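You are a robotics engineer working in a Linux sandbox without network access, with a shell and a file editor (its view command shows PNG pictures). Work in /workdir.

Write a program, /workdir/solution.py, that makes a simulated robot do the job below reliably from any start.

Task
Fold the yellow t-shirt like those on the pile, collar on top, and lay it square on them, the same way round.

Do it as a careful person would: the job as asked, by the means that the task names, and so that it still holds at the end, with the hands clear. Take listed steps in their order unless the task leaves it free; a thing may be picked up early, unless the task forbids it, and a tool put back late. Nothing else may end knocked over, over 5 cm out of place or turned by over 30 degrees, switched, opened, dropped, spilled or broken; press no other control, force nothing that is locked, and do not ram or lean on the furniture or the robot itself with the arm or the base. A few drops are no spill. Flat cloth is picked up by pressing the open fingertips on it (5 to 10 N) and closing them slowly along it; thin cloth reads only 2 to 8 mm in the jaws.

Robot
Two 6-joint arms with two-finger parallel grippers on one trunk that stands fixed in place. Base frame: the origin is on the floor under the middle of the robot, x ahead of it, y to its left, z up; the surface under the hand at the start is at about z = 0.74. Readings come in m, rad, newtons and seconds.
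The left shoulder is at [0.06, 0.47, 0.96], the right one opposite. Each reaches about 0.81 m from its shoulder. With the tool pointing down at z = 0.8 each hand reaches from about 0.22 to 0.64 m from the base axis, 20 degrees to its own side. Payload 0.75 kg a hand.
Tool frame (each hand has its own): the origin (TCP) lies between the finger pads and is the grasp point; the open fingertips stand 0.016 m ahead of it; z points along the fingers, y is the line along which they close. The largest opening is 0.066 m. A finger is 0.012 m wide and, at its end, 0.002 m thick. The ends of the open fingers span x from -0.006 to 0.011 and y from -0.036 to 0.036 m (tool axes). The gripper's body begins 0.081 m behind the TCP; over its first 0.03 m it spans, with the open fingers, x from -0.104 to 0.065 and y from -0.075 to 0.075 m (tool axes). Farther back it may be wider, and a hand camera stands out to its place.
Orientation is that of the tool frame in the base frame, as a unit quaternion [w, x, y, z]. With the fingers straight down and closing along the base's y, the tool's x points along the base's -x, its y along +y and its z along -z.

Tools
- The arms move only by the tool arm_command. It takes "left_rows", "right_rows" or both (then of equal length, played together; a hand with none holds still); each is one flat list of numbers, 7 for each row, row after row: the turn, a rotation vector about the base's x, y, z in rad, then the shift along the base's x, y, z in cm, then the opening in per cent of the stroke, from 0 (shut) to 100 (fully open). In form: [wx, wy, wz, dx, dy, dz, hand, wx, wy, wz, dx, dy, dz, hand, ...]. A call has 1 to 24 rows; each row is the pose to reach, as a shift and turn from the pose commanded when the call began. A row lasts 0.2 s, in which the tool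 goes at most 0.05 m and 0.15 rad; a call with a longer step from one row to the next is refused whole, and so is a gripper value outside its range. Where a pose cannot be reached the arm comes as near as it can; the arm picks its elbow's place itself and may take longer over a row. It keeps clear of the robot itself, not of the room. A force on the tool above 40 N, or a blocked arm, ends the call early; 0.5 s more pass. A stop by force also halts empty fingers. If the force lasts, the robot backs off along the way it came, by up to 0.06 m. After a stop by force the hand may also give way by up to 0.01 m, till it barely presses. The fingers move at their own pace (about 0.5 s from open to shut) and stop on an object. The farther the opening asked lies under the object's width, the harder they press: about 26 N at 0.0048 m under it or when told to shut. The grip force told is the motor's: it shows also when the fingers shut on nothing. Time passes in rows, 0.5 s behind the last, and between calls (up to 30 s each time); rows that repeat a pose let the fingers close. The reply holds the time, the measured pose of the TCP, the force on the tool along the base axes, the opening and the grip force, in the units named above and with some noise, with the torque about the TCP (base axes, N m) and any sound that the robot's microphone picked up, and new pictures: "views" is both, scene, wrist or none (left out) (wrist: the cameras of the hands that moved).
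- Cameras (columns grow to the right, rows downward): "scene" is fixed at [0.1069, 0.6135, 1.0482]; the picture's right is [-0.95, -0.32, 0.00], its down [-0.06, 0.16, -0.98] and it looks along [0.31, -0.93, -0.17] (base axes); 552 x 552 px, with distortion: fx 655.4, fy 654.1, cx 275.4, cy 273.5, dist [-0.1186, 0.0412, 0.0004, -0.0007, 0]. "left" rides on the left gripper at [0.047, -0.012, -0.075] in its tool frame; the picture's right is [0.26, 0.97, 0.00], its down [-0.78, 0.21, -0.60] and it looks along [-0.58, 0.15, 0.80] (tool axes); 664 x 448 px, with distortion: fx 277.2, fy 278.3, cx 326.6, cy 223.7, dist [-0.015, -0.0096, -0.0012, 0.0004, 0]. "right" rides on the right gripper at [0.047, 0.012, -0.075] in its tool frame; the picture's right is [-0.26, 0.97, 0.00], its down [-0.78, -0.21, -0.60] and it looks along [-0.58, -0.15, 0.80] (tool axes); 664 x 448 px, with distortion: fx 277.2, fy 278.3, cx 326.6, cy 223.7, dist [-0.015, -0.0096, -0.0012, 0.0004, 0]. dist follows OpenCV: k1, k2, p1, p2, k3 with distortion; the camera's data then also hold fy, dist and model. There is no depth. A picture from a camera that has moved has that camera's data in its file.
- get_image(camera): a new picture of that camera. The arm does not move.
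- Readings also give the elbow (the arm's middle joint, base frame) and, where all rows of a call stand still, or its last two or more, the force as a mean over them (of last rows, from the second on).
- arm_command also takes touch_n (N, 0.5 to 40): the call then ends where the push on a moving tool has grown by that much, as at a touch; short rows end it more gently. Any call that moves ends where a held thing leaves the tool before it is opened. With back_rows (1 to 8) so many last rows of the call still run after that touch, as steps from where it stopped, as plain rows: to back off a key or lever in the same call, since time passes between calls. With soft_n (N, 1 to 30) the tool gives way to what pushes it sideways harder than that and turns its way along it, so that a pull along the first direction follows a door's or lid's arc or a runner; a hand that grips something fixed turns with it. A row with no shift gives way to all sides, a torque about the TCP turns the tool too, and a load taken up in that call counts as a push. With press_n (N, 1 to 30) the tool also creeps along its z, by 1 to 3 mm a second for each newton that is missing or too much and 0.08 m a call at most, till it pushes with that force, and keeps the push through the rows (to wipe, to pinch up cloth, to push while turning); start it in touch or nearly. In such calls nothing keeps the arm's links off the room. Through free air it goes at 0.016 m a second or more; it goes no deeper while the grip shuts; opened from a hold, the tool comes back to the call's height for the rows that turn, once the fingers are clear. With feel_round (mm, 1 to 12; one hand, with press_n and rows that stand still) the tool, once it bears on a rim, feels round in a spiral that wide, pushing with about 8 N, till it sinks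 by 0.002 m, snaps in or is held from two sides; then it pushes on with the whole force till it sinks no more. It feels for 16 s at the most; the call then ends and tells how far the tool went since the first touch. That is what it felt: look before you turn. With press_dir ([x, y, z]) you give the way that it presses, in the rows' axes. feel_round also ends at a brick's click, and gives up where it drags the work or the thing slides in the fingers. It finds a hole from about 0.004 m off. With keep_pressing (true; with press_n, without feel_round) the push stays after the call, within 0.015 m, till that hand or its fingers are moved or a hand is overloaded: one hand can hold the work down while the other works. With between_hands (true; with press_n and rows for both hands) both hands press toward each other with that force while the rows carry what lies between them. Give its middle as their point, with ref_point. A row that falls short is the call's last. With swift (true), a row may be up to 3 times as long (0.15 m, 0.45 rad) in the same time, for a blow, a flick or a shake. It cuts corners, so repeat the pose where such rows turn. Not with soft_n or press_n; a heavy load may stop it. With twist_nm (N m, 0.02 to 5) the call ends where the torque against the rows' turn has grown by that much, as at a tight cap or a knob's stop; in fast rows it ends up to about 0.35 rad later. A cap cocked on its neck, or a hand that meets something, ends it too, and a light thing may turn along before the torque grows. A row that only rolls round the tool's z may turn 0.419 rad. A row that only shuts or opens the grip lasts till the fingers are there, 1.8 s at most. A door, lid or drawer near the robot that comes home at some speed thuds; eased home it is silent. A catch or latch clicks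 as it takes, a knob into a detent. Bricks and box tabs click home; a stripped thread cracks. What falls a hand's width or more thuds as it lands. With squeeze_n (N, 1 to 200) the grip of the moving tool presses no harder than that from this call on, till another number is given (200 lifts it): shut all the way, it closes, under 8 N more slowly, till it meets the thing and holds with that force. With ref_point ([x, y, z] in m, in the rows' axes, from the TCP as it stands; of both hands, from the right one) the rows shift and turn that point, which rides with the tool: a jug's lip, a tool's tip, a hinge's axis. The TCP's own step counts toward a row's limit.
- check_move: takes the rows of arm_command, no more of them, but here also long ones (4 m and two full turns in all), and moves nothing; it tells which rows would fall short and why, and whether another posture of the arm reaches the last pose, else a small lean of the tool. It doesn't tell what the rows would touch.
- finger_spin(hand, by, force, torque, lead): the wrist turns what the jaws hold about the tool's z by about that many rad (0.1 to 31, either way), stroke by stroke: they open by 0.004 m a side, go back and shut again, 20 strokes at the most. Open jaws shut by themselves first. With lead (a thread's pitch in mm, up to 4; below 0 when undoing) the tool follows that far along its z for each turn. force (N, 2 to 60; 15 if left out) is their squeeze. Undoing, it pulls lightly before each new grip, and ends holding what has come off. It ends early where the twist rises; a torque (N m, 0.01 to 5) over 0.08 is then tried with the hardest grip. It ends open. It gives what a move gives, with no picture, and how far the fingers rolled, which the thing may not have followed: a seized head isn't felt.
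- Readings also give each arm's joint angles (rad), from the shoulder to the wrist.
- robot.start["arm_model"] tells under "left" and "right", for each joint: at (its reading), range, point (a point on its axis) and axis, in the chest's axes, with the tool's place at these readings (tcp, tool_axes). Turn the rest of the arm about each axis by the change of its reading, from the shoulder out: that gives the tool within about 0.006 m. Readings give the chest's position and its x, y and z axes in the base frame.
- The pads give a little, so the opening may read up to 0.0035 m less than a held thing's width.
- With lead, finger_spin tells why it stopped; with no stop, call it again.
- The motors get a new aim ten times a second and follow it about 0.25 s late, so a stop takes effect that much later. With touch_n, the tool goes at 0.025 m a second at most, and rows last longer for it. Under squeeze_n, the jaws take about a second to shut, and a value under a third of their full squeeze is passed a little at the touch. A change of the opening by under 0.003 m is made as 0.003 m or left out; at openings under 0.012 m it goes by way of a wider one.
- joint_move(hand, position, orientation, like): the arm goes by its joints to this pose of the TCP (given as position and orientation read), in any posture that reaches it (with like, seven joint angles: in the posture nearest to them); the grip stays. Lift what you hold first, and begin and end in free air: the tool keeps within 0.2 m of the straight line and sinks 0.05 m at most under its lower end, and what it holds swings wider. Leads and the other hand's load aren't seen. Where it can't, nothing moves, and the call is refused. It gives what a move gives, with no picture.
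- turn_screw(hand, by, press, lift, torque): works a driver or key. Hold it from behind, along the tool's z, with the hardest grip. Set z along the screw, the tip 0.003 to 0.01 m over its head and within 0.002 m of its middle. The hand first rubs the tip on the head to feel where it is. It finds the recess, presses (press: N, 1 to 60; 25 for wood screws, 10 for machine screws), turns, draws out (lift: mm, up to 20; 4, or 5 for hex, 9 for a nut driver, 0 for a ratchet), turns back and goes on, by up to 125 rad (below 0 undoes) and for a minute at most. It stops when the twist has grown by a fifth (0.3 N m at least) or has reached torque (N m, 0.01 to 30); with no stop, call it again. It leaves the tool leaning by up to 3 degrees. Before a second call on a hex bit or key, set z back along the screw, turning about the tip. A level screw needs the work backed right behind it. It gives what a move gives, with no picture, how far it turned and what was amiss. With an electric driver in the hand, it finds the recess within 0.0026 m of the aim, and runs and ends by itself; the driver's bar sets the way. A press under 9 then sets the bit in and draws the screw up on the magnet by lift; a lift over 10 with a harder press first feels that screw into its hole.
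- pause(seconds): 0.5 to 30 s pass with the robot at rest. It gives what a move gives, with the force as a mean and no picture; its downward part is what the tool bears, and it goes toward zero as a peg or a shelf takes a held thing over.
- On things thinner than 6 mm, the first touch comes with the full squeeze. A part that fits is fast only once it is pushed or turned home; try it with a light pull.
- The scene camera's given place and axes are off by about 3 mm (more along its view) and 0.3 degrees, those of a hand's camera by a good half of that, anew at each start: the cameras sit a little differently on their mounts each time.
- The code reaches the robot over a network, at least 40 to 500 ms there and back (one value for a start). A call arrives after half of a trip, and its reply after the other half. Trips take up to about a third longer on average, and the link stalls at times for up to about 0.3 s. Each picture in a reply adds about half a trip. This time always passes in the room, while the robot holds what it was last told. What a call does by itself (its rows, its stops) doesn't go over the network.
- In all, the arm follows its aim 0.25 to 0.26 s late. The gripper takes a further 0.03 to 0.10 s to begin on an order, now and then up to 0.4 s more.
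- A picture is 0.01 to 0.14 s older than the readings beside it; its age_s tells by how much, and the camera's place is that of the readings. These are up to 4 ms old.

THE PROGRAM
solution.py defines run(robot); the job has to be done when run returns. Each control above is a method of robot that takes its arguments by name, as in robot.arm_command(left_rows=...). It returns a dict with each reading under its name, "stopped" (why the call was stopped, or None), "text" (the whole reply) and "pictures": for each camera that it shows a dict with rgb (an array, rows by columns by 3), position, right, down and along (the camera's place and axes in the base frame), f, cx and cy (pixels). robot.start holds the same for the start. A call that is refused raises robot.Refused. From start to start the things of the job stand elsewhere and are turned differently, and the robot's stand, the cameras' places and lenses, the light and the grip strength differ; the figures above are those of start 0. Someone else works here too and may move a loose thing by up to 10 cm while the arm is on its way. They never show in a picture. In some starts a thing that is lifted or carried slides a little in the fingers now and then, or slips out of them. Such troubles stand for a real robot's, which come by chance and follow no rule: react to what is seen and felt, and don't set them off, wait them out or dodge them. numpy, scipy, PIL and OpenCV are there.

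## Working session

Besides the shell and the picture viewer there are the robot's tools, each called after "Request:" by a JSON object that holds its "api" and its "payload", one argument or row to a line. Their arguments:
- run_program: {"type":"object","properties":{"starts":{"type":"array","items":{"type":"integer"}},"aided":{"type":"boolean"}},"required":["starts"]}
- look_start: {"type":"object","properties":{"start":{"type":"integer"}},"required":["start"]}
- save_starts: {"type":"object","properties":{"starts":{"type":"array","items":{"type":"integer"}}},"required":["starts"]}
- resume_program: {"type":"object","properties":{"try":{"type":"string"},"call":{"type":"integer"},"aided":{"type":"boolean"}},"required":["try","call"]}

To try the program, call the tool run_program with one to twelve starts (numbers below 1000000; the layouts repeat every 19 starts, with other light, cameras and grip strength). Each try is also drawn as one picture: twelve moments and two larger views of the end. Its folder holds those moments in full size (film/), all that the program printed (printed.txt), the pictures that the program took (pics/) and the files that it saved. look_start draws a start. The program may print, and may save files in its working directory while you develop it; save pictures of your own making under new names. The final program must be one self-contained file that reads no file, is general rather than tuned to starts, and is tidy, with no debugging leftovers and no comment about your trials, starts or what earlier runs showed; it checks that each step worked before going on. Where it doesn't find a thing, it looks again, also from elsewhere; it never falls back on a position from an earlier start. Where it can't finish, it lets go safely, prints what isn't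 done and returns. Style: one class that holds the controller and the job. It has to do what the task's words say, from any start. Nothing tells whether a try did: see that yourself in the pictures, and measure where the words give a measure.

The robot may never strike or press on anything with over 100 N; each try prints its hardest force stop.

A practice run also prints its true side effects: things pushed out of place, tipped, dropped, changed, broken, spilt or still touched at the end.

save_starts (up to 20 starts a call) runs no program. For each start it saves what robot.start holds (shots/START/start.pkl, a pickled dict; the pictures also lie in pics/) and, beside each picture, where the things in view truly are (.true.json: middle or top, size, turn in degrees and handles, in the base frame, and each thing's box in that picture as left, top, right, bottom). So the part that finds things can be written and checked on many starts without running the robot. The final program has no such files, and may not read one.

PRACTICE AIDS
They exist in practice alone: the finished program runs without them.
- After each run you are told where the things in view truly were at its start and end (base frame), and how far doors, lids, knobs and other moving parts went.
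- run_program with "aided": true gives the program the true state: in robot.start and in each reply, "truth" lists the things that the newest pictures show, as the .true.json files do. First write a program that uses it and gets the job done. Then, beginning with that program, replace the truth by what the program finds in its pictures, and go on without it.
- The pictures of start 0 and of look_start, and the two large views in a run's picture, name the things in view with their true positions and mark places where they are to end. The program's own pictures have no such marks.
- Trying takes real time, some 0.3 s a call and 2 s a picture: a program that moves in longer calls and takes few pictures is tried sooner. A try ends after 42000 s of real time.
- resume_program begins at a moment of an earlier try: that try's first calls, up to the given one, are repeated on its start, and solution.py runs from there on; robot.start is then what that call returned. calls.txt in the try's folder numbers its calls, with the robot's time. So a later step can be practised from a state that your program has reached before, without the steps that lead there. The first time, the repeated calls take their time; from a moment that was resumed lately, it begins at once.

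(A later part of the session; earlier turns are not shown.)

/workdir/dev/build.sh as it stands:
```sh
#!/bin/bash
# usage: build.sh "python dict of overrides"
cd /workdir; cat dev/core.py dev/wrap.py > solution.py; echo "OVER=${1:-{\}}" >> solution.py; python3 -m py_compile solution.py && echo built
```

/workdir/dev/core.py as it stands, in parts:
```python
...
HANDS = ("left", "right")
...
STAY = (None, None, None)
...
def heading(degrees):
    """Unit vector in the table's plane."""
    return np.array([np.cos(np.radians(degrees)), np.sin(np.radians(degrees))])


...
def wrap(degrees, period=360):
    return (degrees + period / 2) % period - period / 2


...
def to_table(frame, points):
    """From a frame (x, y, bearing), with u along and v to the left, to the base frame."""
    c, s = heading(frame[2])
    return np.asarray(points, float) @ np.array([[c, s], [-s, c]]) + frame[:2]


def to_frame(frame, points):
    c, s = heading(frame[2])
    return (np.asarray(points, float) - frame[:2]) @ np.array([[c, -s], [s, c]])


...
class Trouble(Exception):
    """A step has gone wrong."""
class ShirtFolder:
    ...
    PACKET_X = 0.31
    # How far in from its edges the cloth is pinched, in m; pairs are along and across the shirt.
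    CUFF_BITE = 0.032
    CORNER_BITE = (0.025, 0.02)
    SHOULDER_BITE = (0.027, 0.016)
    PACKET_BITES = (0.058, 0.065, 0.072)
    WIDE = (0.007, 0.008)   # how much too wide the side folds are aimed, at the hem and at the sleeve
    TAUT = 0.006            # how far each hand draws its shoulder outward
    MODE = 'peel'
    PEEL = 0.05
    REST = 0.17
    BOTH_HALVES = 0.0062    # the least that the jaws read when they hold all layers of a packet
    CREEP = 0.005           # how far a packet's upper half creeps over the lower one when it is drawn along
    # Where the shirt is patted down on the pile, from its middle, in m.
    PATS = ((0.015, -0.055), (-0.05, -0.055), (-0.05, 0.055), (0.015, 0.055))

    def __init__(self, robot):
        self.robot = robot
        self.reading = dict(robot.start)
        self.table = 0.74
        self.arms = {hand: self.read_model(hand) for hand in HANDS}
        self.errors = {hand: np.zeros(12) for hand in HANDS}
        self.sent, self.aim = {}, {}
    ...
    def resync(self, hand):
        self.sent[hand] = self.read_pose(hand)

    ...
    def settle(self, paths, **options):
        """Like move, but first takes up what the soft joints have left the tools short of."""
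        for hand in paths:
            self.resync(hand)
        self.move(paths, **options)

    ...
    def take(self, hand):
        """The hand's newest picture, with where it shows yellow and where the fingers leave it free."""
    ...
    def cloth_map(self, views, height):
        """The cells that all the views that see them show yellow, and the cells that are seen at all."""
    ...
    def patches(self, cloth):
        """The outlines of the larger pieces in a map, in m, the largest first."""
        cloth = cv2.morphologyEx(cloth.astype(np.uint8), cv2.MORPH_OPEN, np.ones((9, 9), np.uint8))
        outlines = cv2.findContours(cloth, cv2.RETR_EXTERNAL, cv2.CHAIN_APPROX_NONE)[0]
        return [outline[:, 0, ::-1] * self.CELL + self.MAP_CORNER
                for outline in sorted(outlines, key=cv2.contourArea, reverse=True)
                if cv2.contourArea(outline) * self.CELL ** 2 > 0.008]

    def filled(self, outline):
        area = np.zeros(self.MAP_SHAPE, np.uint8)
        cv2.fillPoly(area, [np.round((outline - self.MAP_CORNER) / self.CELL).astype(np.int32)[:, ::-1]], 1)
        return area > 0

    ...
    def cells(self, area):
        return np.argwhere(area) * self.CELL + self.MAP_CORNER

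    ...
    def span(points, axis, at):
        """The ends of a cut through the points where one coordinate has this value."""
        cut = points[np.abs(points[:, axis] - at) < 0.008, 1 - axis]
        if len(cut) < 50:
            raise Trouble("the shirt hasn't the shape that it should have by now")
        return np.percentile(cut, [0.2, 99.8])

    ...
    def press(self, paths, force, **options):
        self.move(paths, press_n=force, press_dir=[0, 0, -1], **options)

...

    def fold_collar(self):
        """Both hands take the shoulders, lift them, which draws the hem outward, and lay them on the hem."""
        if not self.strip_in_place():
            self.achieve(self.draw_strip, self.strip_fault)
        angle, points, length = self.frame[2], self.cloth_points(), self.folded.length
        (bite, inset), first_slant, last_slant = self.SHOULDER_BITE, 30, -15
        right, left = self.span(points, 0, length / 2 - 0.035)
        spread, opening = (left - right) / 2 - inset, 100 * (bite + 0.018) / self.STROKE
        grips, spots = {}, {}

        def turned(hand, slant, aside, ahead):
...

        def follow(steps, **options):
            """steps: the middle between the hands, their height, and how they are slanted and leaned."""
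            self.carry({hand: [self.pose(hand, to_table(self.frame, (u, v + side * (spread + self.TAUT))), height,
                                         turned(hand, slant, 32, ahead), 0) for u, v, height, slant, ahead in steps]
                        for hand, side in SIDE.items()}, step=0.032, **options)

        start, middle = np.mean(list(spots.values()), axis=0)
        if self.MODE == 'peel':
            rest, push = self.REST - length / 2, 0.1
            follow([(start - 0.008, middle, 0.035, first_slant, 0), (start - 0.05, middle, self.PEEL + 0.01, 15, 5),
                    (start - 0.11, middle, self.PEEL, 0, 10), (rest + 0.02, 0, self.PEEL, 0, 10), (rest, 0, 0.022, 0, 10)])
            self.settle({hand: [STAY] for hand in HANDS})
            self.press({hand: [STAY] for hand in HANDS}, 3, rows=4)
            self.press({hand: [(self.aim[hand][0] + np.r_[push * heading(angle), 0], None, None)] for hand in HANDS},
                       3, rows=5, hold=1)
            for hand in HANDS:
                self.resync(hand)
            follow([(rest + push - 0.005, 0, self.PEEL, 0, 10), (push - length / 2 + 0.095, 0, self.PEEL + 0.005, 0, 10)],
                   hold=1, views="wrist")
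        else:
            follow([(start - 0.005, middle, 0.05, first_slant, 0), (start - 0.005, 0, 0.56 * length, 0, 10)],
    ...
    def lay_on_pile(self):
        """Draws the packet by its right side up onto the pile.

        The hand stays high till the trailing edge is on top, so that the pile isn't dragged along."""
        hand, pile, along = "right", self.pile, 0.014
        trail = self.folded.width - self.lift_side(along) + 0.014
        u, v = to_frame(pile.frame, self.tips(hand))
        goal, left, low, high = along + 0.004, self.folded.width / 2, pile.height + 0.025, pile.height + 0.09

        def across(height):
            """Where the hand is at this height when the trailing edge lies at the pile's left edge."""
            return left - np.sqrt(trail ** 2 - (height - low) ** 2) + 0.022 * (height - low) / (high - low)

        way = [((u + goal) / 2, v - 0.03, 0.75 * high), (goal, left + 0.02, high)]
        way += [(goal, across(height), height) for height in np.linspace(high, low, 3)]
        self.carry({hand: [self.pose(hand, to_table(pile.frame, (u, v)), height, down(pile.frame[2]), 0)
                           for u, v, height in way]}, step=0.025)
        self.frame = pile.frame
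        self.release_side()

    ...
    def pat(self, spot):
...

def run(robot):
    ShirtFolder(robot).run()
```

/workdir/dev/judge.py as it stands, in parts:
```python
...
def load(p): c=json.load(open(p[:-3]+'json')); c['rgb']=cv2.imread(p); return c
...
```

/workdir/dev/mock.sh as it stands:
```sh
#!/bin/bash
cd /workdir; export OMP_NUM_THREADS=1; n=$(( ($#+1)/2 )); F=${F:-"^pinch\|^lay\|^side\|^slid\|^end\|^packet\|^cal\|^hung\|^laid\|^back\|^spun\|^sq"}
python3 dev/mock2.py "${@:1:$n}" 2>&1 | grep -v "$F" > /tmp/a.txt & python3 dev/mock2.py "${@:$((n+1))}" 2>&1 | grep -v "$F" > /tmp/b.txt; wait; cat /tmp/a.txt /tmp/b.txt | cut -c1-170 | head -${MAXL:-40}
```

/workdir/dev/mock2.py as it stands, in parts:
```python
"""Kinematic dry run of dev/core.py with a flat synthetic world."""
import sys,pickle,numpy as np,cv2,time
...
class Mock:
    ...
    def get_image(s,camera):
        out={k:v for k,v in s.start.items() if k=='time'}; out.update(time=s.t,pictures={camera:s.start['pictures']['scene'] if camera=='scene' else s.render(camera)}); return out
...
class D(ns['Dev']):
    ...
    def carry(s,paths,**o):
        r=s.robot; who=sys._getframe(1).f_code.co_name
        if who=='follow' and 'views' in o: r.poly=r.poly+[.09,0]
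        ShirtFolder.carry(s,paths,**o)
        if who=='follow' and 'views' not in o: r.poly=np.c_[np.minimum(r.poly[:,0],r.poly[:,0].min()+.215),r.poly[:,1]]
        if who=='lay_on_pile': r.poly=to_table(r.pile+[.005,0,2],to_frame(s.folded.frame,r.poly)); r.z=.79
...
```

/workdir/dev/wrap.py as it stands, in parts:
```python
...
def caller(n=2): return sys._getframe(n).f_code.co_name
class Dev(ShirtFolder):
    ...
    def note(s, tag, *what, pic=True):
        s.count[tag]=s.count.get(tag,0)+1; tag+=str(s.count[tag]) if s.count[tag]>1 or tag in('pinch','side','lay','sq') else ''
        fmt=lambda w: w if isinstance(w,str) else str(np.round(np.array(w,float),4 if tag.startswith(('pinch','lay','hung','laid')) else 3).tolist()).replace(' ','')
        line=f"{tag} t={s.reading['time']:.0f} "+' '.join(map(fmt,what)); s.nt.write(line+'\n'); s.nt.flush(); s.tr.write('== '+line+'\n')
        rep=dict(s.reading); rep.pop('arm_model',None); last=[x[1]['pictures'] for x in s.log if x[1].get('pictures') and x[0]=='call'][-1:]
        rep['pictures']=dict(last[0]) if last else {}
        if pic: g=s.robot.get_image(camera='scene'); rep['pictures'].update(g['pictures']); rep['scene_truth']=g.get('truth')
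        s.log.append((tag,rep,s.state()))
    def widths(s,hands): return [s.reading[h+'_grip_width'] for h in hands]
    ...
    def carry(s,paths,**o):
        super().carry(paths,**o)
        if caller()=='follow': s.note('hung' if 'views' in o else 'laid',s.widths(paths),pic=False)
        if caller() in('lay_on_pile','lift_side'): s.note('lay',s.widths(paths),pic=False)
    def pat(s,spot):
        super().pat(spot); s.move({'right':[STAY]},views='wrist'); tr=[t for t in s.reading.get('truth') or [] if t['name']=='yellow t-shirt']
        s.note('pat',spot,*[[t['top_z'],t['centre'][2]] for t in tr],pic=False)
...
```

View /workdir/dev/s.png

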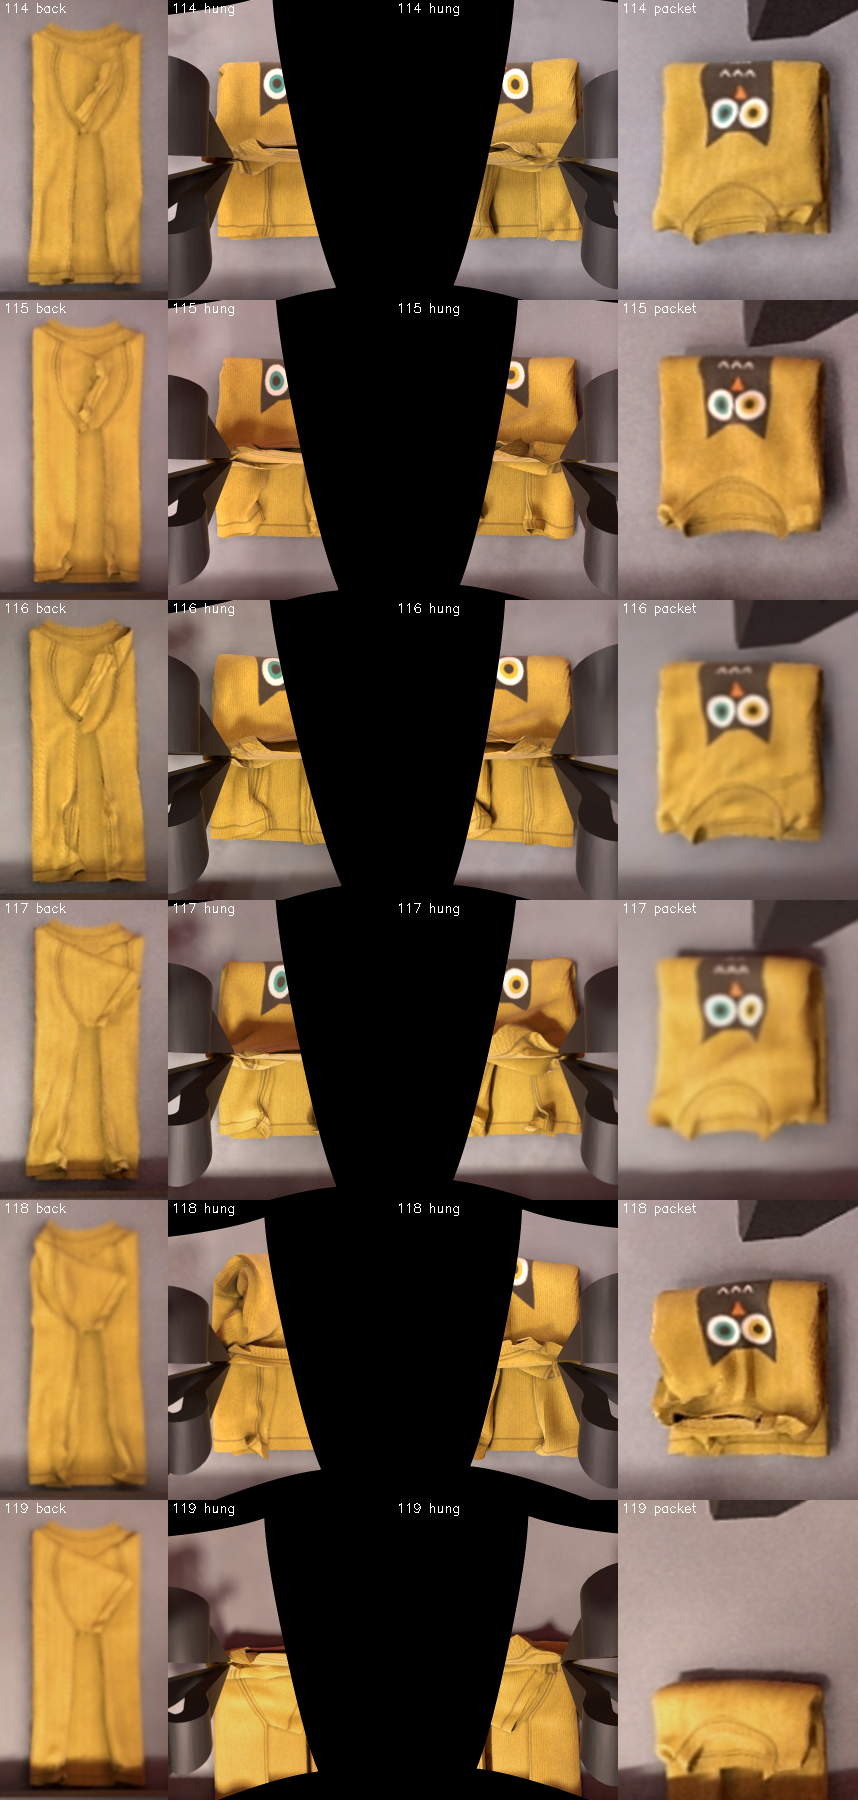

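```bash
cd /workdir; export OMP_NUM_THREADS=1; cat dev/score.py; python3 dev/score.py '026_*' end; python3 dev/score.py '024_*' end; python3 - <<'E'
import pickle
L=pickle.load(open('runs/026_start115/log.pkl','rb'))
for t in L[0][1]['truth']: print(t)
print(L[-1][1].get('scene_truth'))
E
```

```text
"""true end state in the pile's frame (aided runs)"""
import sys,pickle; sys.path.insert(0,'/workdir/dev')
from cal_view import *
for r in runs(sys.argv[1]):
    L=pickle.load(open(r+'/log.pkl','rb')); pile=None
    for tag,rep,st in L:
        tr=(rep.get('scene_truth') or [])+(rep.get('truth') or [])
        f=sorted([t for t in tr if 'folded' in t['name']],key=lambda t:-t['centre'][2])
        if f and f[0]['centre'][2]>.76: pile=np.r_[f[0]['centre'][:2],f[0]['yaw']+90]
        if tag in sys.argv[2].split(','):
            s=[t for t in tr if t['name']=='yellow t-shirt']
            if not s: continue
            s=s[0]; c=to_frame(pile,np.array(s['corners'])[:,:2]); c=c[np.argsort(np.arctan2(c[:,1],c[:,0]))]
            ang=np.mean([wrap(bearing(c[1]-c[0])),wrap(bearing(c[2]-c[3])),wrap(bearing(c[2]-c[1])-90),wrap(bearing(c[3]-c[0])-90)])
            mm=lambda a:str(np.round(np.array(a)*1000).astype(int).tolist()).replace(' ','')
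            print(r.split('/')[-1],tag,'ctr',mm(to_frame(pile,s['centre'][:2])),'corners',mm(c),'yaw %.0f'%ang,'neck',mm(to_frame(pile,s['neck'][:2])),'top',s['top_z'],'z',s['centre'][2])
026_start114 end ctr [-6,-2] corners [[-83,-106],[96,-88],[86,107],[-114,76]] yaw 7 neck [93,2] top 0.819 z 0.794
026_start115 end ctr [-5,1] corners [[-93,-90],[91,-84],[95,108],[-108,87]] yaw 3 neck [97,1] top 0.819 z 0.793
026_start116 end ctr [-3,-5] corners [[-86,-103],[102,-77],[105,91],[-105,79]] yaw 4 neck [98,3] top 0.823 z 0.794
026_start117 end ctr [-6,0] corners [[-90,-97],[93,-84],[85,105],[-101,87]] yaw 4 neck [97,-5] top 0.817 z 0.794
026_start118 end ctr [-8,4] corners [[-84,-90],[92,-83],[103,107],[-102,98]] yaw 2 neck [96,-4] top 0.828 z 0.794
026_start119 end ctr [14,-44] corners [[-80,-210],[89,-214],[95,164],[-80,160]] yaw -0 neck [16,-222] top 0.8 z 0.768
026_start120 end ctr [-6,0] corners [[-88,-94],[96,-84],[103,103],[-108,90]] yaw 3 neck [89,3] top 0.827 z 0.793
026_start121 end ctr [-5,1] corners [[-87,-86],[106,-77],[111,95],[-100,92]] yaw 1 neck [82,1] top 0.819 z 0.794
026_start122 end ctr [-12,-4] corners [[-101,-93],[100,-76],[126,85],[-90,99]] yaw -3 neck [57,-19] top 0.824 z 0.794
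026_start123 end ctr [-19,2] corners [[-96,-88],[102,-86],[118,93],[-112,88]] yaw 0 neck [67,15] top 0.823 z 0.793
026_start124 end ctr [-9,-5] corners [[-90,-97],[108,-88],[113,88],[-97,88]] yaw 1 neck [86,-13] top 0.817 z 0.794
026_start125 end ctr [-16,4] corners [[-89,-82],[103,-78],[114,105],[-99,89]] yaw 1 neck [57,-18] top 0.822 z 0.795
024_start95 end ctr [-4,8] corners [[-93,-76],[92,-98],[104,107],[-92,107]] yaw -2 neck [103,-5] top 0.818 z 0.794
024_start97 end ctr [-6,2] corners [[-94,-77],[96,-86],[97,95],[-100,99]] yaw -1 neck [103,0] top 0.82 z 0.794
024_start100 end ctr [-4,-1] corners [[-89,-90],[107,-80],[88,101],[-104,87]] yaw 5 neck [106,-5] top 0.82 z 0.795
024_start101 end ctr [-5,0] corners [[-88,-93],[106,-74],[91,103],[-107,92]] yaw 5 neck [105,1] top 0.819 z 0.793
024_start102 end ctr [-5,-3] corners [[-100,-87],[97,-88],[95,90],[-95,90]] yaw -0 neck [102,-15] top 0.82 z 0.794
024_start103 end ctr [-8,-1] corners [[-99,-88],[91,-100],[98,94],[-100,90]] yaw -1 neck [100,-13] top 0.816 z 0.794
024_start104 end ctr [-6,-7] corners [[-85,-90],[101,-84],[94,93],[-105,75]] yaw 4 neck [98,3] top 0.821 z 0.795
024_start105 end ctr [-5,-5] corners [[-93,-95],[111,-82],[81,95],[-109,79]] yaw 6 neck [103,8] top 0.819 z 0.794
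024_start106 end ctr [-5,0] corners [[-85,-91],[100,-85],[93,108],[-101,86]] yaw 4 neck [101,-7] top 0.819 z 0.795
024_start107 end ctr [-11,-7] corners [[-85,-109],[93,-84],[79,102],[-116,71]] yaw 8 neck [101,-2] top 0.818 z 0.794
024_start109 end ctr [-7,-2] corners [[-103,-92],[103,-89],[88,97],[-105,85]] yaw 2 neck [105,-6] top 0.812 z 0.793
024_start111 end ctr [-2,0] corners [[-79,-95],[101,-81],[96,103],[-101,92]] yaw 4 neck [107,-9] top 0.821 z 0.795
{'name': 'yellow t-shirt', 'centre': [0.428, -0.022, 0.742], 'corners': [[0.543, 0.23, 0.743], [0.197, 0.144, 0.742], [0.197, -0.189, 0.742], [0.543, -0.274, 0.743]], 'top_z': 0.748, 'own_corners': [[0.197, -0.189, 0.742], [0.197, 0.144, 0.742], [0.543, 0.23, 0.743], [0.543, -0.274, 0.743]], 'lies_open': 1.0, 'neck': [0.631, -0.022, 0.742]}
{'name': 'folded yellow t-shirt', 'centre': [0.428, -0.442, 0.771], 'size': [0.189, 0.229, 0.021], 'yaw': -65.0, 'tilt': 0, 'foot_top_z': [0.761, 0.782]}
{'name': 'folded yellow t-shirt', 'centre': [0.44, -0.446, 0.75], 'size': [0.189, 0.229, 0.021], 'yaw': -68.0, 'tilt': 0, 'foot_top_z': [0.738, 0.762]}
[{'name': 'yellow t-shirt', 'centre': [0.423, -0.443, 0.793], 'corners': [[0.469, -0.304, 0.785], [0.293, -0.409, 0.793], [0.382, -0.563, 0.794], [0.546, -0.48, 0.792]], 'top_z': 0.819, 'own_corners': [[0.493, -0.354, 0.791], [0.518, -0.433, 0.797], [0.417, -0.407, 0.789], [0.475, -0.459, 0.8]], 'lies_open': 0.27, 'neck': [0.515, -0.4, 0.792]}]
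```

```bash
cd /workdir; export OMP_NUM_THREADS=1; ls runs/025_start196; sed -n 50,64p runs/025_start196/calls.txt | cut -c1-200; python3 - <<'E'
import pickle,glob,numpy as np
for k in (114,115,116,117,118,120,121):
    L=pickle.load(open(f'runs/026_start{k}/log.pkl','rb')); out=[]
    for tag,rep,st in L:
        if tag in('back','hung','packet'):
            s=[t for t in (rep.get('scene_truth') or [])+(rep.get('truth') or []) if t['name']=='yellow t-shirt'][0]
            oc=np.array(s['own_corners']); out.append(f"{tag} hem {oc[:2,0].mean():.3f} y {oc[:2,1].mean():.3f} neck {s['neck'][0]:.3f} {s['neck'][1]:.3f}")
        if tag=='laid2': out.append(f"aim {st['aim']['left'][0][0]:.3f}")
    print(k,' | '.join(out))
E
grep -h "^lay[12]" runs/02[346]_*/notes.txt | awk '{printf "%s ",$3} /lay2/{printf "| "}'
```

```text
calls.txt
film
film.png
pics
printed.txt
solution.py
50 122.8 s arm_command
51 126.0 s arm_command
52 127.4 s arm_command
53 128.5 s arm_command
54 130.4 s arm_command
55 132.6 s arm_command
56 133.8 s arm_command
57 137.7 s arm_command
58 138.5 s arm_command
59 140.9 s arm_command
60 144.4 s arm_command
61 148.2 s arm_command
62 149.4 s arm_command
63 150.8 s arm_command
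64 152.1 s arm_command
114 back hem 0.197 y -0.003 neck 0.612 -0.001 | hung hem 0.291 y -0.010 neck 0.388 0.002 | aim 0.304 | packet hem 0.283 y -0.011 neck 0.278 -0.004
115 back hem 0.213 y -0.008 neck 0.617 0.000 | hung hem 0.309 y -0.007 neck 0.391 0.007 | aim 0.307 | packet hem 0.298 y -0.005 neck 0.281 -0.001
116 back hem 0.207 y -0.016 neck 0.620 0.004 | hung hem 0.296 y -0.010 neck 0.393 0.001 | aim 0.297 | packet hem 0.288 y -0.011 neck 0.278 -0.005
117 back hem 0.215 y -0.003 neck 0.619 -0.006 | hung hem 0.304 y -0.010 neck 0.394 0.007 | aim 0.309 | packet hem 0.297 y -0.010 neck 0.279 0.005
118 back hem 0.202 y 0.003 neck 0.612 0.004 | hung hem 0.280 y -0.001 neck 0.395 0.005 | aim 0.286 | packet hem 0.263 y -0.003 neck 0.294 -0.002
120 back hem 0.200 y -0.011 neck 0.616 -0.002 | hung hem 0.268 y -0.007 neck 0.378 -0.002 | aim 0.275 | packet hem 0.252 y -0.005 neck 0.256 -0.008
121 back hem 0.206 y -0.012 neck 0.616 0.007 | hung hem 0.263 y -0.004 neck 0.381 -0.002 | aim 0.266 | packet hem 0.236 y -0.002 neck 0.242 -0.003
[0.0079] [0.0079] | [0.0076] [0.0076] | [0.0092] [0.0092] | [0.0089] [0.0089] | [0.0082] [0.0084] | [0.0087] [0.0087] | [0.008] [0.008] | [0.0079] [0.0079] | [0.0082] [0.0082] | [0.0078] [0.0078] | [0.0077] [0.0077] | [0.0104] [0.0104] | [0.0082] [0.0082] | [0.0096] [0.0096] | [0.0078] [0.0078] | [0.0079] [0.0079] | [0.0094] [0.0094] | [0.0075] [0.0076] | [0.0081] [0.0081] | [0.0076] [0.0076] | [0.0085] [0.0085] | [0.0086] [0.0086] | [0.0078] [0.0078] | [0.009] [0.009] | [0.0077] [0.0077] | [0.0076] [0.0076] | [0.0083] [0.0083] | [0.0081] [0.0081] | [0.0064] [0.0064] | [0.0104] [0.0104] | [0.008] [0.008] | [0.0068] [0.0068] | [0.0084] [0.0084] | [0.0074] [0.0074] | [0.0081] [0.0081] | [0.007] [0.007] | 
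```

```bash
cd /workdir; export OMP_NUM_THREADS=1; cat dev/zoom.py; python3 dev/zoom.py '026_start11[4-7],026_start12[01]' end 2; grep -h "^pat" runs/026_start11[4-7]/notes.txt
```

```text
"""zoom.py runglob tag,tag [perRow]: scene camera crops round the shirt"""
import sys,pickle; sys.path.insert(0,'/workdir/dev')
from cal_view import *
ims=[]; W,H=int(__import__("os").environ.get("ZW",320)),int(__import__("os").environ.get("ZH",190))
for r in runs(sys.argv[1]):
    L=pickle.load(open(r+'/log.pkl','rb'))
    for tag in sys.argv[2].split(','):
        idx=[i for i,x in enumerate(L) if x[0]==tag]; im=np.zeros((H,W,3),np.uint8)
        if idx:
            i=idx[0]; c=L[picture(L,i,'scene')][1]['pictures']['scene']; st=L[i][2]
            p=np.r_[st['pile']['frame'][:2],.8 if tag[:3]!='lay' else .83] if tag[:2] in('en','sq','la') else np.r_[st['frame'][:2],.77]
            if tag.startswith('side'): p=np.r_[to_table(st['frame'],(.22,0)),.76]
            u=proj(c,p[None])[0]; s=W/(c['f']*(.55 if tag.startswith('side') else .37)/np.linalg.norm(p-c['position']))
            im=cv2.warpAffine(c['rgb'][...,::-1].copy(),np.array([[s,0,W/2-s*u[0]],[0,s,H/2-s*u[1]]]),(W,H),flags=cv2.INTER_CUBIC)
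            im=np.clip(im*min(2.2,235/max(np.percentile(im[...,2],97),1)),0,255).astype(np.uint8)
        cv2.putText(im,r.split('start')[1]+' '+tag,(3,12),0,.42,(255,255,255)); ims.append(im)
n=int(sys.argv[3]) if len(sys.argv)>3 else 4
while len(ims)%n: ims.append(ims[0]*0)
cv2.imwrite('/workdir/dev/s.png',np.vstack([np.hstack(ims[i:i+n]) for i in range(0,len(ims),n)]))
pat t=166 [0.015,-0.055] [0.82,0.795]
pat2 t=173 [-0.05,-0.055] [0.82,0.795]
pat3 t=180 [-0.05,0.055] [0.82,0.794]
pat4 t=186 [0.015,0.055] [0.819,0.794]
pat t=182 [0.015,-0.055] [0.819,0.794]
pat2 t=189 [-0.05,-0.055] [0.819,0.794]
pat3 t=197 [-0.05,0.055] [0.819,0.793]
pat4 t=204 [0.015,0.055] [0.819,0.793]
pat t=174 [0.015,-0.055] [0.823,0.794]
pat2 t=181 [-0.05,-0.055] [0.823,0.794]
pat3 t=187 [-0.05,0.055] [0.823,0.794]
pat4 t=194 [0.015,0.055] [0.823,0.794]
pat t=165 [0.015,-0.055] [0.821,0.795]
pat2 t=171 [-0.05,-0.055] [0.817,0.795]
pat3 t=178 [-0.05,0.055] [0.817,0.794]
pat4 t=184 [0.015,0.055] [0.817,0.794]
```

View /workdir/dev/s.png

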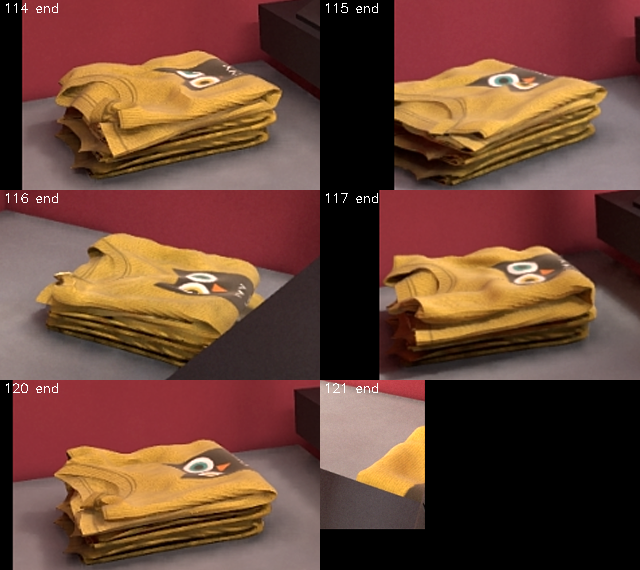

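View /workdir/runs/026_start115/film.png

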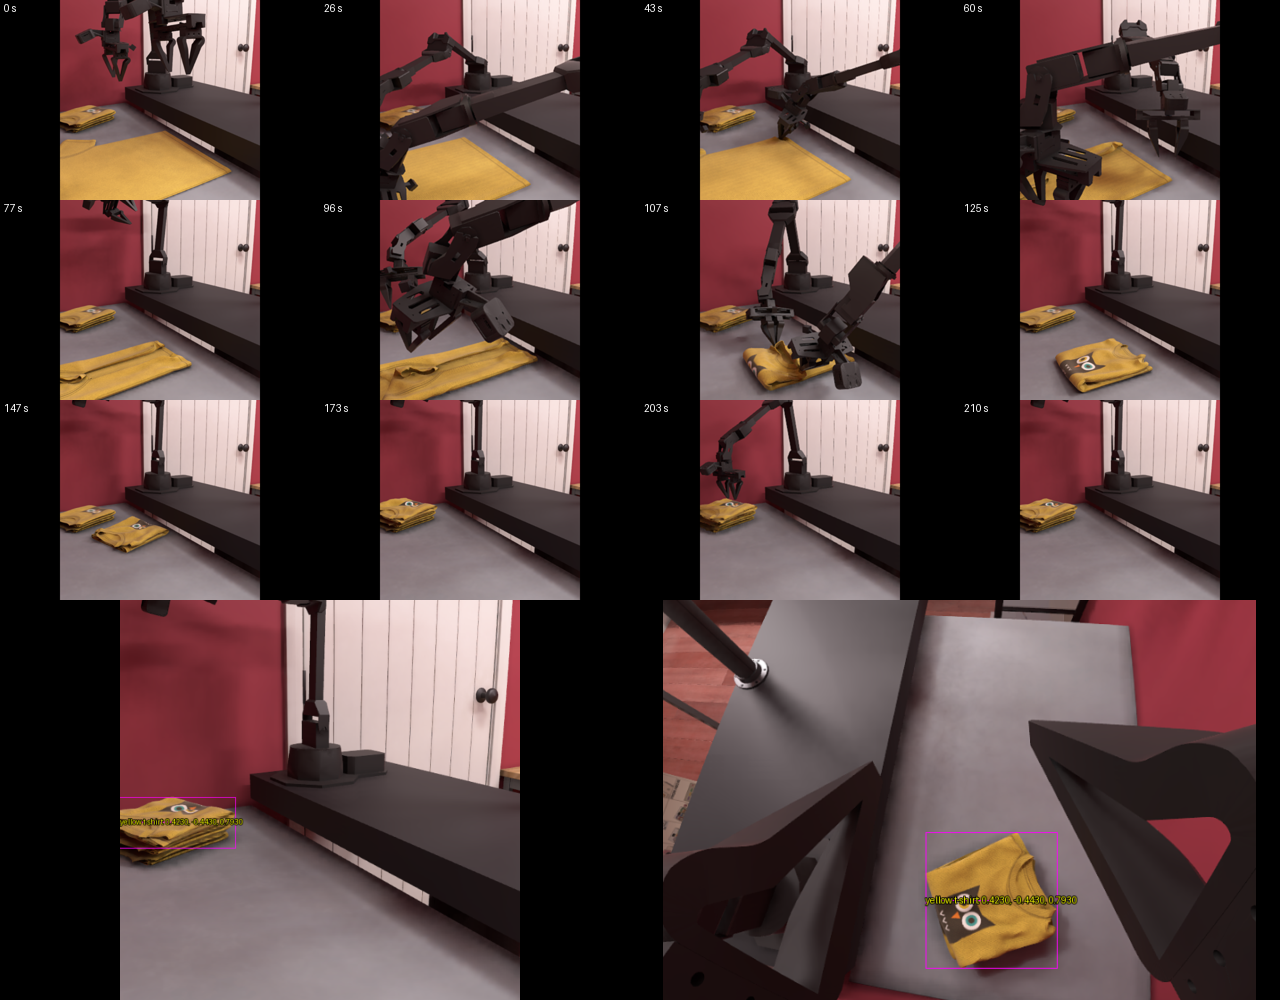

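```bash
cd /workdir; python3 - <<'E'
s=open('dev/core.py').read()
s=s.replace("""    MODE = 'peel'
    PEEL = 0.05
    REST = 0.17
""","""    ROLLS = (0.09, 0.13)    # how high the shoulders are carried over the strip, at first and if it slides along
    PUSH = 0.1              # how far the half-rolled strip is pushed away from the robot's body
    LAP = 0.02              # how far beyond the hem the shoulders are aimed
    ALONG = 0.019
""")
s=s.replace("CREEP = 0.005 ","CREEP = 0.01  ")
a=s.index("        if self.MODE == 'peel':\n            rest, push")
b=s.index("        self.settle({hand: [STAY] for hand in HANDS})\n        back, out")
s=s[:a]+'''        rest, pushed = 0.17 - length / 2, self.PUSH - length / 2
        for height in self.ROLLS:
            follow([(start - 0.008, middle, 0.035, first_slant, 0), (start - 0.05, middle, height + 0.01, 15, 5),
                    (start - 0.02 - height, middle, height, 0, 10), (rest + 0.02, 0, height, 0, 10),
                    (rest, 0, 0.022, 0, 10)])
            self.push_strip()
            follow([(rest + self.PUSH - 0.005, 0, 0.07, 0, 10), (pushed + 0.1, 0, height, 0, 10)],
                   hold=1, views="wrist")
            hem, across = self.find_hem()
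            if hem > pushed - 0.045:
                break
            follow([(start - 0.05, middle, height, 15, 5), (start, middle, 0.03, first_slant, 0)])
        else:
            raise Trouble("the strip slides along instead of rolling over")
        end, across = hem + bite - self.LAP, across - self.CREEP
        follow([(end + 0.025, across, height - 0.005, last_slant, 10), (end, across, 0.032, last_slant, 10)])
'''+s[b:]
s=s.replace('''    def fold_collar(self):
        """Both hands take the shoulders, lift them, which draws the hem outward, and lay them on the hem."""
''','''    def push_strip(self):
        """The shut fingers press the half-rolled strip on the table and slide it outward."""
        shift = np.r_[self.PUSH * heading(self.frame[2]), 0]
        self.settle({hand: [STAY] for hand in HANDS})
        self.press({hand: [STAY] for hand in HANDS}, 3, rows=4)
        self.press({hand: [(self.aim[hand][0] + shift, None, None)] for hand in HANDS}, 3, rows=5, hold=1)
        for hand in HANDS:
            self.resync(hand)

    def find_hem(self):
        """The middle of the hem in the strip's frame, from the hands' newest pictures."""
        pieces = self.patches(self.cloth_map([self.take(hand) for hand in HANDS], 0.004)[0])
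        if not pieces:
            raise Trouble("the hem isn't to be seen")
        points = to_frame(self.frame, self.cells(self.filled(pieces[0])))
        hem = np.median([self.span(points, 1, v)[0] for v in np.linspace(-0.05, 0.05, 5)])
        return hem, self.span(points, 0, hem + 0.03).mean()

    def fold_collar(self):
        """Both hands take the shoulders and roll the strip over onto the hem, low, so that the sleeves stay in."""
''')
s=s.replace('hand, pile, along = "right", self.pile, 0.014','hand, pile, along = "right", self.pile, self.ALONG')
s=s.replace("PATS = ((0.015, -0.055), (-0.05, -0.055), (-0.05, 0.055), (0.015, 0.055))","PATS = ((0.015, -0.055), (-0.05, -0.055), (-0.05, 0.055), (0.015, 0.055), (0.075, 0.045), (0.075, -0.045))")
open('dev/core.py','w').write(s)

w=open('dev/wrap.py').read()
w=w.replace("    def pat(s,spot):","    def find_hem(s): r=super().find_hem(); s.note('hem',to_table(s.frame,r),pic=False); return r\n    def pat(s,spot):")
w=w.replace("if caller() in('lay_on_pile','lift_side'): s.note('lay',s.widths(paths),pic=False)","if caller() in('lay_on_pile','lift_side'): s.note('lay',s.widths(paths),pic=True)")
w=w.replace("def run(robot):\n","""def bench(robot):
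    st=robot.start; print({k:st[k] for k in('time','right_position','right_orientation','right_grip_width','right_grip_force','right_contact_force')})
    out=[robot.get_image(camera=c) for c in('scene','right','left')]
    print([t for t in out[0].get('truth') or [] if t['name']=='yellow t-shirt']); pickle.dump((st,out),open('bench.pkl','wb'))
def run(robot):
    if robot.start['time']>1: return bench(robot)
""")
open('dev/wrap.py','w').write(w)
m=open('dev/mock2.py').read()
m=m.replace("if who=='follow' and 'views' not in o: r.poly=np.c_[np.minimum(r.poly[:,0],r.poly[:,0].min()+.215),r.poly[:,1]]","if who=='follow' and 'views' in o: r.poly=np.c_[np.minimum(r.poly[:,0],r.poly[:,0].min()+.215),r.poly[:,1]]")
open('dev/mock2.py','w').write(m)
E
dev/build.sh "{**{k:dict(ROLLS=(.11,.14)) for k in (0,1,2,3)},**{k:dict(ROLLS=(.04,.13)) for k in (4,)}}"; F="^pinch\|^lay\|^side\|^slid\|^end\|^cal\|^laid\|^back\|^spun\|^sq\|^pat" dev/mock.sh 1 12 4 13
```

```text
built
The shirt lies folded on the pile.
hem t=86 [0.268,0.001]
packet t=94 [0.374,-0.002,179.478,0.212,0.164] None
start 1 time 172.5 cpu 16
The shirt lies folded on the pile.
hem t=86 [0.268,0.0]
packet t=94 [0.374,-0.002,178.908,0.212,0.166] None
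start 12 time 171.6 cpu 15
The shirt lies folded on the pile.
hem t=86 [0.269,0.0]
packet t=94 [0.374,-0.002,178.908,0.212,0.165] None
start 4 time 171.3 cpu 15
The shirt lies folded on the pile.
hem t=86 [0.268,-0.0]
packet t=94 [0.374,-0.002,178.908,0.212,0.166] None
start 13 time 171.9 cpu 14
```

Request:
{"api": "run_program", "payload": {
  "starts": [126,127,128,129,130,131,132,133,134,135,136,137],
  "aided": true
}}

```text
start 126: the program ran to its end; ended at 195 s after 105 calls; force stops 0; side effects: none; picture: runs/027_start126/film.png
truly, at the start (base frame, m): yellow t-shirt middle [0.428, -0.022, 0.742], its own corners (two of the hem, then the upper outer ends) [[0.197, -0.189, 0.742], [0.197, 0.144, 0.742], [0.543, 0.23, 0.743], [0.543, -0.274, 0.743]], the middle of its top edge [0.631, -0.022, 0.742], 100% lying open; folded yellow t-shirt middle [0.408, -0.432, 0.771], turned -93.0 degrees; folded yellow t-shirt middle [0.418, -0.443, 0.75], turned -95.0 degrees
truly, at the end (base frame, m): yellow t-shirt middle [0.402, -0.439, 0.794], its own corners (two of the hem, then the upper outer ends) [[0.492, -0.391, 0.8], [0.482, -0.482, 0.797], [0.401, -0.428, 0.786], [0.452, -0.473, 0.798]], the middle of its top edge [0.505, -0.437, 0.784], 28% lying open
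The shirt lies folded on the pile.

start 127: the program ran to its end; ended at 221 s after 104 calls; force stops 0; side effects: none; picture: runs/027_start127/film.png
truly, at the start (base frame, m): yellow t-shirt middle [0.428, -0.022, 0.742], its own corners (two of the hem, then the upper outer ends) [[0.197, -0.189, 0.742], [0.197, 0.144, 0.742], [0.543, 0.23, 0.743], [0.543, -0.274, 0.743]], the middle of its top edge [0.631, -0.022, 0.742], 100% lying open; folded yellow t-shirt middle [0.34, -0.441, 0.771], turned -66.0 degrees; folded yellow t-shirt middle [0.352, -0.445, 0.75], turned -68.0 degrees
truly, at the end (base frame, m): yellow t-shirt middle [0.337, -0.438, 0.794], its own corners (two of the hem, then the upper outer ends) [[0.394, -0.361, 0.789], [0.424, -0.445, 0.795], [0.348, -0.41, 0.787], [0.394, -0.442, 0.793]], the middle of its top edge [0.431, -0.397, 0.783], 27% lying open
The shirt lies folded on the pile.

start 128: the program ran to its end; ended at 195 s after 104 calls; force stops 0; side effects: none; picture: runs/027_start128/film.png
truly, at the start (base frame, m): yellow t-shirt middle [0.428, -0.022, 0.742], its own corners (two of the hem, then the upper outer ends) [[0.197, -0.189, 0.742], [0.197, 0.144, 0.742], [0.543, 0.23, 0.743], [0.543, -0.274, 0.743]], the middle of its top edge [0.631, -0.022, 0.742], 100% lying open; folded yellow t-shirt middle [0.382, -0.425, 0.771], turned -73.0 degrees; folded yellow t-shirt middle [0.395, -0.425, 0.75], turned -75.0 degrees
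truly, at the end (base frame, m): yellow t-shirt middle [0.379, -0.43, 0.794], its own corners (two of the hem, then the upper outer ends) [[0.457, -0.375, 0.794], [0.478, -0.453, 0.793], [0.393, -0.39, 0.791], [0.41, -0.416, 0.79]], the middle of its top edge [0.476, -0.393, 0.789], 26% lying open
The shirt lies folded on the pile.

start 129: the program ran to its end; ended at 222 s after 105 calls; force stops 0; side effects: none; picture: runs/027_start129/film.png
truly, at the start (base frame, m): yellow t-shirt middle [0.428, -0.022, 0.742], its own corners (two of the hem, then the upper outer ends) [[0.197, -0.189, 0.742], [0.197, 0.144, 0.742], [0.543, 0.23, 0.743], [0.543, -0.274, 0.743]], the middle of its top edge [0.631, -0.022, 0.742], 100% lying open; folded yellow t-shirt middle [0.374, -0.437, 0.771], turned -92.0 degrees; folded yellow t-shirt middle [0.384, -0.447, 0.75], turned -94.0 degrees
truly, at the end (base frame, m): yellow t-shirt middle [0.376, -0.429, 0.794], its own corners (two of the hem, then the upper outer ends) [[0.459, -0.334, 0.784], [0.435, -0.502, 0.795], [0.402, -0.424, 0.786], [0.415, -0.471, 0.795]], the middle of its top edge [0.48, -0.442, 0.783], 27% lying open
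The shirt lies folded on the pile.

start 130: the program ran to its end; ended at 195 s after 105 calls; force stops 0; side effects: none; picture: runs/027_start130/film.png
truly, at the start (base frame, m): yellow t-shirt middle [0.428, -0.022, 0.742], its own corners (two of the hem, then the upper outer ends) [[0.197, -0.189, 0.742], [0.197, 0.144, 0.742], [0.543, 0.23, 0.743], [0.543, -0.274, 0.743]], the middle of its top edge [0.631, -0.022, 0.742], 100% lying open; folded yellow t-shirt middle [0.402, -0.404, 0.771], turned -93.0 degrees; folded yellow t-shirt middle [0.412, -0.415, 0.75], turned -95.0 degrees
truly, at the end (base frame, m): yellow t-shirt middle [0.398, -0.406, 0.794], its own corners (two of the hem, then the upper outer ends) [[0.488, -0.371, 0.788], [0.475, -0.438, 0.801], [0.447, -0.36, 0.791], [0.441, -0.445, 0.801]], the middle of its top edge [0.503, -0.418, 0.786], 26% lying open
The shirt lies folded on the pile.

start 131: the program ran to its end; ended at 195 s after 105 calls; force stops 0; side effects: none; picture: runs/027_start131/film.png
truly, at the start (base frame, m): yellow t-shirt middle [0.428, -0.022, 0.742], its own corners (two of the hem, then the upper outer ends) [[0.197, -0.189, 0.742], [0.197, 0.144, 0.742], [0.543, 0.23, 0.743], [0.543, -0.274, 0.743]], the middle of its top edge [0.631, -0.022, 0.742], 100% lying open; folded yellow t-shirt middle [0.417, -0.408, 0.771], turned -96.0 degrees; folded yellow t-shirt middle [0.426, -0.423, 0.75], turned -99.0 degrees
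truly, at the end (base frame, m): yellow t-shirt middle [0.419, -0.401, 0.794], its own corners (two of the hem, then the upper outer ends) [[0.503, -0.378, 0.796], [0.499, -0.437, 0.796], [0.398, -0.401, 0.795], [0.453, -0.449, 0.799]], the middle of its top edge [0.522, -0.422, 0.787], 26% lying open
The shirt lies folded on the pile.

start 132: the program ran to its end; ended at 152 s after 73 calls; force stops 0; side effects: none; picture: runs/027_start132/film.png
truly, at the start (base frame, m): yellow t-shirt middle [0.428, -0.022, 0.742], its own corners (two of the hem, then the upper outer ends) [[0.197, -0.189, 0.742], [0.197, 0.144, 0.742], [0.543, 0.23, 0.743], [0.543, -0.274, 0.743]], the middle of its top edge [0.631, -0.022, 0.742], 100% lying open; folded yellow t-shirt middle [0.396, -0.398, 0.771], turned -91.0 degrees; folded yellow t-shirt middle [0.407, -0.407, 0.75], turned -93.0 degrees
truly, at the end (base frame, m): yellow t-shirt middle [0.391, -0.404, 0.756], its own corners (two of the hem, then the upper outer ends) [[0.465, -0.366, 0.755], [0.47, -0.422, 0.758], [0.388, -0.419, 0.755], [0.44, -0.431, 0.763]], the middle of its top edge [0.487, -0.411, 0.754], 21% lying open
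Looking again: a move was cut short: stopped in row 14 (right hand): the arm was blocked; the commanded pose is now the measured one.
Not done, because the shirt isn't to be seen on the table: turning it the pile's way round, laying it on the pile, smoothing and squaring it.

start 133: the program ran to its end; ended at 220 s after 121 calls; force stops 0; side effects: none; picture: runs/027_start133/film.png
truly, at the start (base frame, m): yellow t-shirt middle [0.428, -0.022, 0.742], its own corners (two of the hem, then the upper outer ends) [[0.197, -0.189, 0.742], [0.197, 0.144, 0.742], [0.543, 0.23, 0.743], [0.543, -0.274, 0.743]], the middle of its top edge [0.631, -0.022, 0.742], 100% lying open; folded yellow t-shirt middle [0.365, -0.436, 0.771], turned -89.0 degrees; folded yellow t-shirt middle [0.376, -0.443, 0.75], turned -91.0 degrees
truly, at the end (base frame, m): yellow t-shirt middle [0.367, -0.439, 0.794], its own corners (two of the hem, then the upper outer ends) [[0.447, -0.402, 0.794], [0.436, -0.454, 0.795], [0.424, -0.422, 0.787], [0.406, -0.487, 0.801]], the middle of its top edge [0.469, -0.45, 0.786], 27% lying open
Looking again: the fingers have only the packet's upper half.
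The shirt lies folded on the pile.

start 134: the program ran to its end; ended at 238 s after 104 calls; force stops 0; side effects: none; picture: runs/027_start134/film.png
truly, at the start (base frame, m): yellow t-shirt middle [0.428, -0.022, 0.742], its own corners (two of the hem, then the upper outer ends) [[0.197, -0.189, 0.742], [0.197, 0.144, 0.742], [0.543, 0.23, 0.743], [0.543, -0.274, 0.743]], the middle of its top edge [0.631, -0.022, 0.742], 100% lying open; folded yellow t-shirt middle [0.428, -0.442, 0.771], turned -65.0 degrees; folded yellow t-shirt middle [0.44, -0.446, 0.75], turned -68.0 degrees
truly, at the end (base frame, m): yellow t-shirt middle [0.428, -0.445, 0.793], its own corners (two of the hem, then the upper outer ends) [[0.491, -0.391, 0.792], [0.507, -0.448, 0.794], [0.436, -0.447, 0.787], [0.49, -0.457, 0.801]], the middle of its top edge [0.529, -0.398, 0.783], 28% lying open
The shirt lies folded on the pile.

start 135: the program ran to its end; ended at 212 s after 104 calls; force stops 0; side effects: none; picture: runs/027_start135/film.png
truly, at the start (base frame, m): yellow t-shirt middle [0.428, -0.022, 0.742], its own corners (two of the hem, then the upper outer ends) [[0.197, -0.189, 0.742], [0.197, 0.144, 0.742], [0.543, 0.23, 0.743], [0.543, -0.274, 0.743]], the middle of its top edge [0.631, -0.022, 0.742], 100% lying open; folded yellow t-shirt middle [0.326, -0.366, 0.771], turned -85.0 degrees; folded yellow t-shirt middle [0.34, -0.37, 0.75], turned -88.0 degrees
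truly, at the end (base frame, m): yellow t-shirt middle [0.321, -0.371, 0.793], its own corners (two of the hem, then the upper outer ends) [[0.399, -0.327, 0.79], [0.389, -0.409, 0.792], [0.349, -0.343, 0.789], [0.365, -0.406, 0.794]], the middle of its top edge [0.433, -0.374, 0.783], 28% lying open
The shirt lies folded on the pile.

start 136: the program ran to its end; ended at 231 s after 105 calls; force stops 0; side effects: none; picture: runs/027_start136/film.png
truly, at the start (base frame, m): yellow t-shirt middle [0.428, -0.022, 0.742], its own corners (two of the hem, then the upper outer ends) [[0.197, -0.189, 0.742], [0.197, 0.144, 0.742], [0.543, 0.23, 0.743], [0.543, -0.274, 0.743]], the middle of its top edge [0.631, -0.022, 0.742], 100% lying open; folded yellow t-shirt middle [0.39, -0.423, 0.771], turned -99.0 degrees; folded yellow t-shirt middle [0.398, -0.438, 0.75], turned -101.0 degrees
truly, at the end (base frame, m): yellow t-shirt middle [0.388, -0.424, 0.793], its own corners (two of the hem, then the upper outer ends) [[0.466, -0.385, 0.791], [0.452, -0.494, 0.792], [0.439, -0.405, 0.788], [0.431, -0.461, 0.792]], the middle of its top edge [0.493, -0.443, 0.783], 28% lying open
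The shirt lies folded on the pile.

start 137: the program ran to its end; ended at 114 s after 53 calls; force stops 0; side effects: none; picture: runs/027_start137/film.png
truly, at the start (base frame, m): yellow t-shirt middle [0.428, -0.022, 0.742], its own corners (two of the hem, then the upper outer ends) [[0.197, -0.189, 0.742], [0.197, 0.144, 0.742], [0.543, 0.23, 0.743], [0.543, -0.274, 0.743]], the middle of its top edge [0.631, -0.022, 0.742], 100% lying open; folded yellow t-shirt middle [0.354, -0.459, 0.771], turned -87.0 degrees; folded yellow t-shirt middle [0.366, -0.465, 0.75], turned -90.0 degrees
truly, at the end (base frame, m): yellow t-shirt middle [0.212, -0.007, 0.712], its own corners (two of the hem, then the upper outer ends) [[0.133, -0.046, 0.554], [0.131, 0.018, 0.565], [0.269, -0.018, 0.768], [0.3, 0.045, 0.752]], the middle of its top edge [0.245, -0.015, 0.761], 22% lying open
Not done, because the shirt has folded up askew: folding the collar end over, turning it the pile's way round, laying it on the pile, smoothing and squaring it.
```

Request:
{"api": "resume_program", "payload": {
  "try": "025_start196",
  "call": 57,
  "aided": true
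}}

```text
start 196: the program ran to its end; ended at 138 s after 3 calls; force stops 0; side effects: owl tee is still touched; picture: runs/028_start196/film.png
truly, at the start (base frame, m): yellow t-shirt middle [0.428, -0.022, 0.742], its own corners (two of the hem, then the upper outer ends) [[0.197, -0.189, 0.742], [0.197, 0.144, 0.742], [0.543, 0.23, 0.743], [0.543, -0.274, 0.743]], the middle of its top edge [0.631, -0.022, 0.742], 100% lying open; folded yellow t-shirt middle [0.411, -0.396, 0.771], turned -87.0 degrees; folded yellow t-shirt middle [0.423, -0.402, 0.75], turned -90.0 degrees
truly, at the end (base frame, m): yellow t-shirt middle [0.408, -0.37, 0.796], its own corners (two of the hem, then the upper outer ends) [[0.494, -0.321, 0.79], [0.495, -0.413, 0.796], [0.413, -0.467, 0.812], [0.389, -0.327, 0.787]], the middle of its top edge [0.513, -0.39, 0.79], 25% lying open; folded yellow t-shirt middle [0.412, -0.408, 0.771], turned -85.0 degrees; folded yellow t-shirt middle [0.423, -0.402, 0.75], turned -90.0 degrees
{'time': 137.7, 'right_position': [0.4337, -0.4445, 0.8249], 'right_orientation': [0.003, -0.041, 0.999, 0.023], 'right_grip_width': 0.0077, 'right_grip_force': 4.7, 'right_contact_force': [0.5, 1.0, 3.3]}
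[{'name': 'yellow t-shirt', 'centre': [0.408, -0.37, 0.796], 'corners': [[0.325, -0.281, 0.792], [0.328, -0.446, 0.787], [0.499, -0.482, 0.81], [0.499, -0.282, 0.753]], 'top_z': 0.842, 'own_corners': [[0.494, -0.321, 0.79], [0.495, -0.413, 0.796], [0.413, -0.467, 0.812], [0.389, -0.327, 0.787]], 'lies_open': 0.25, 'neck': [0.513, -0.39, 0.79]}]
```

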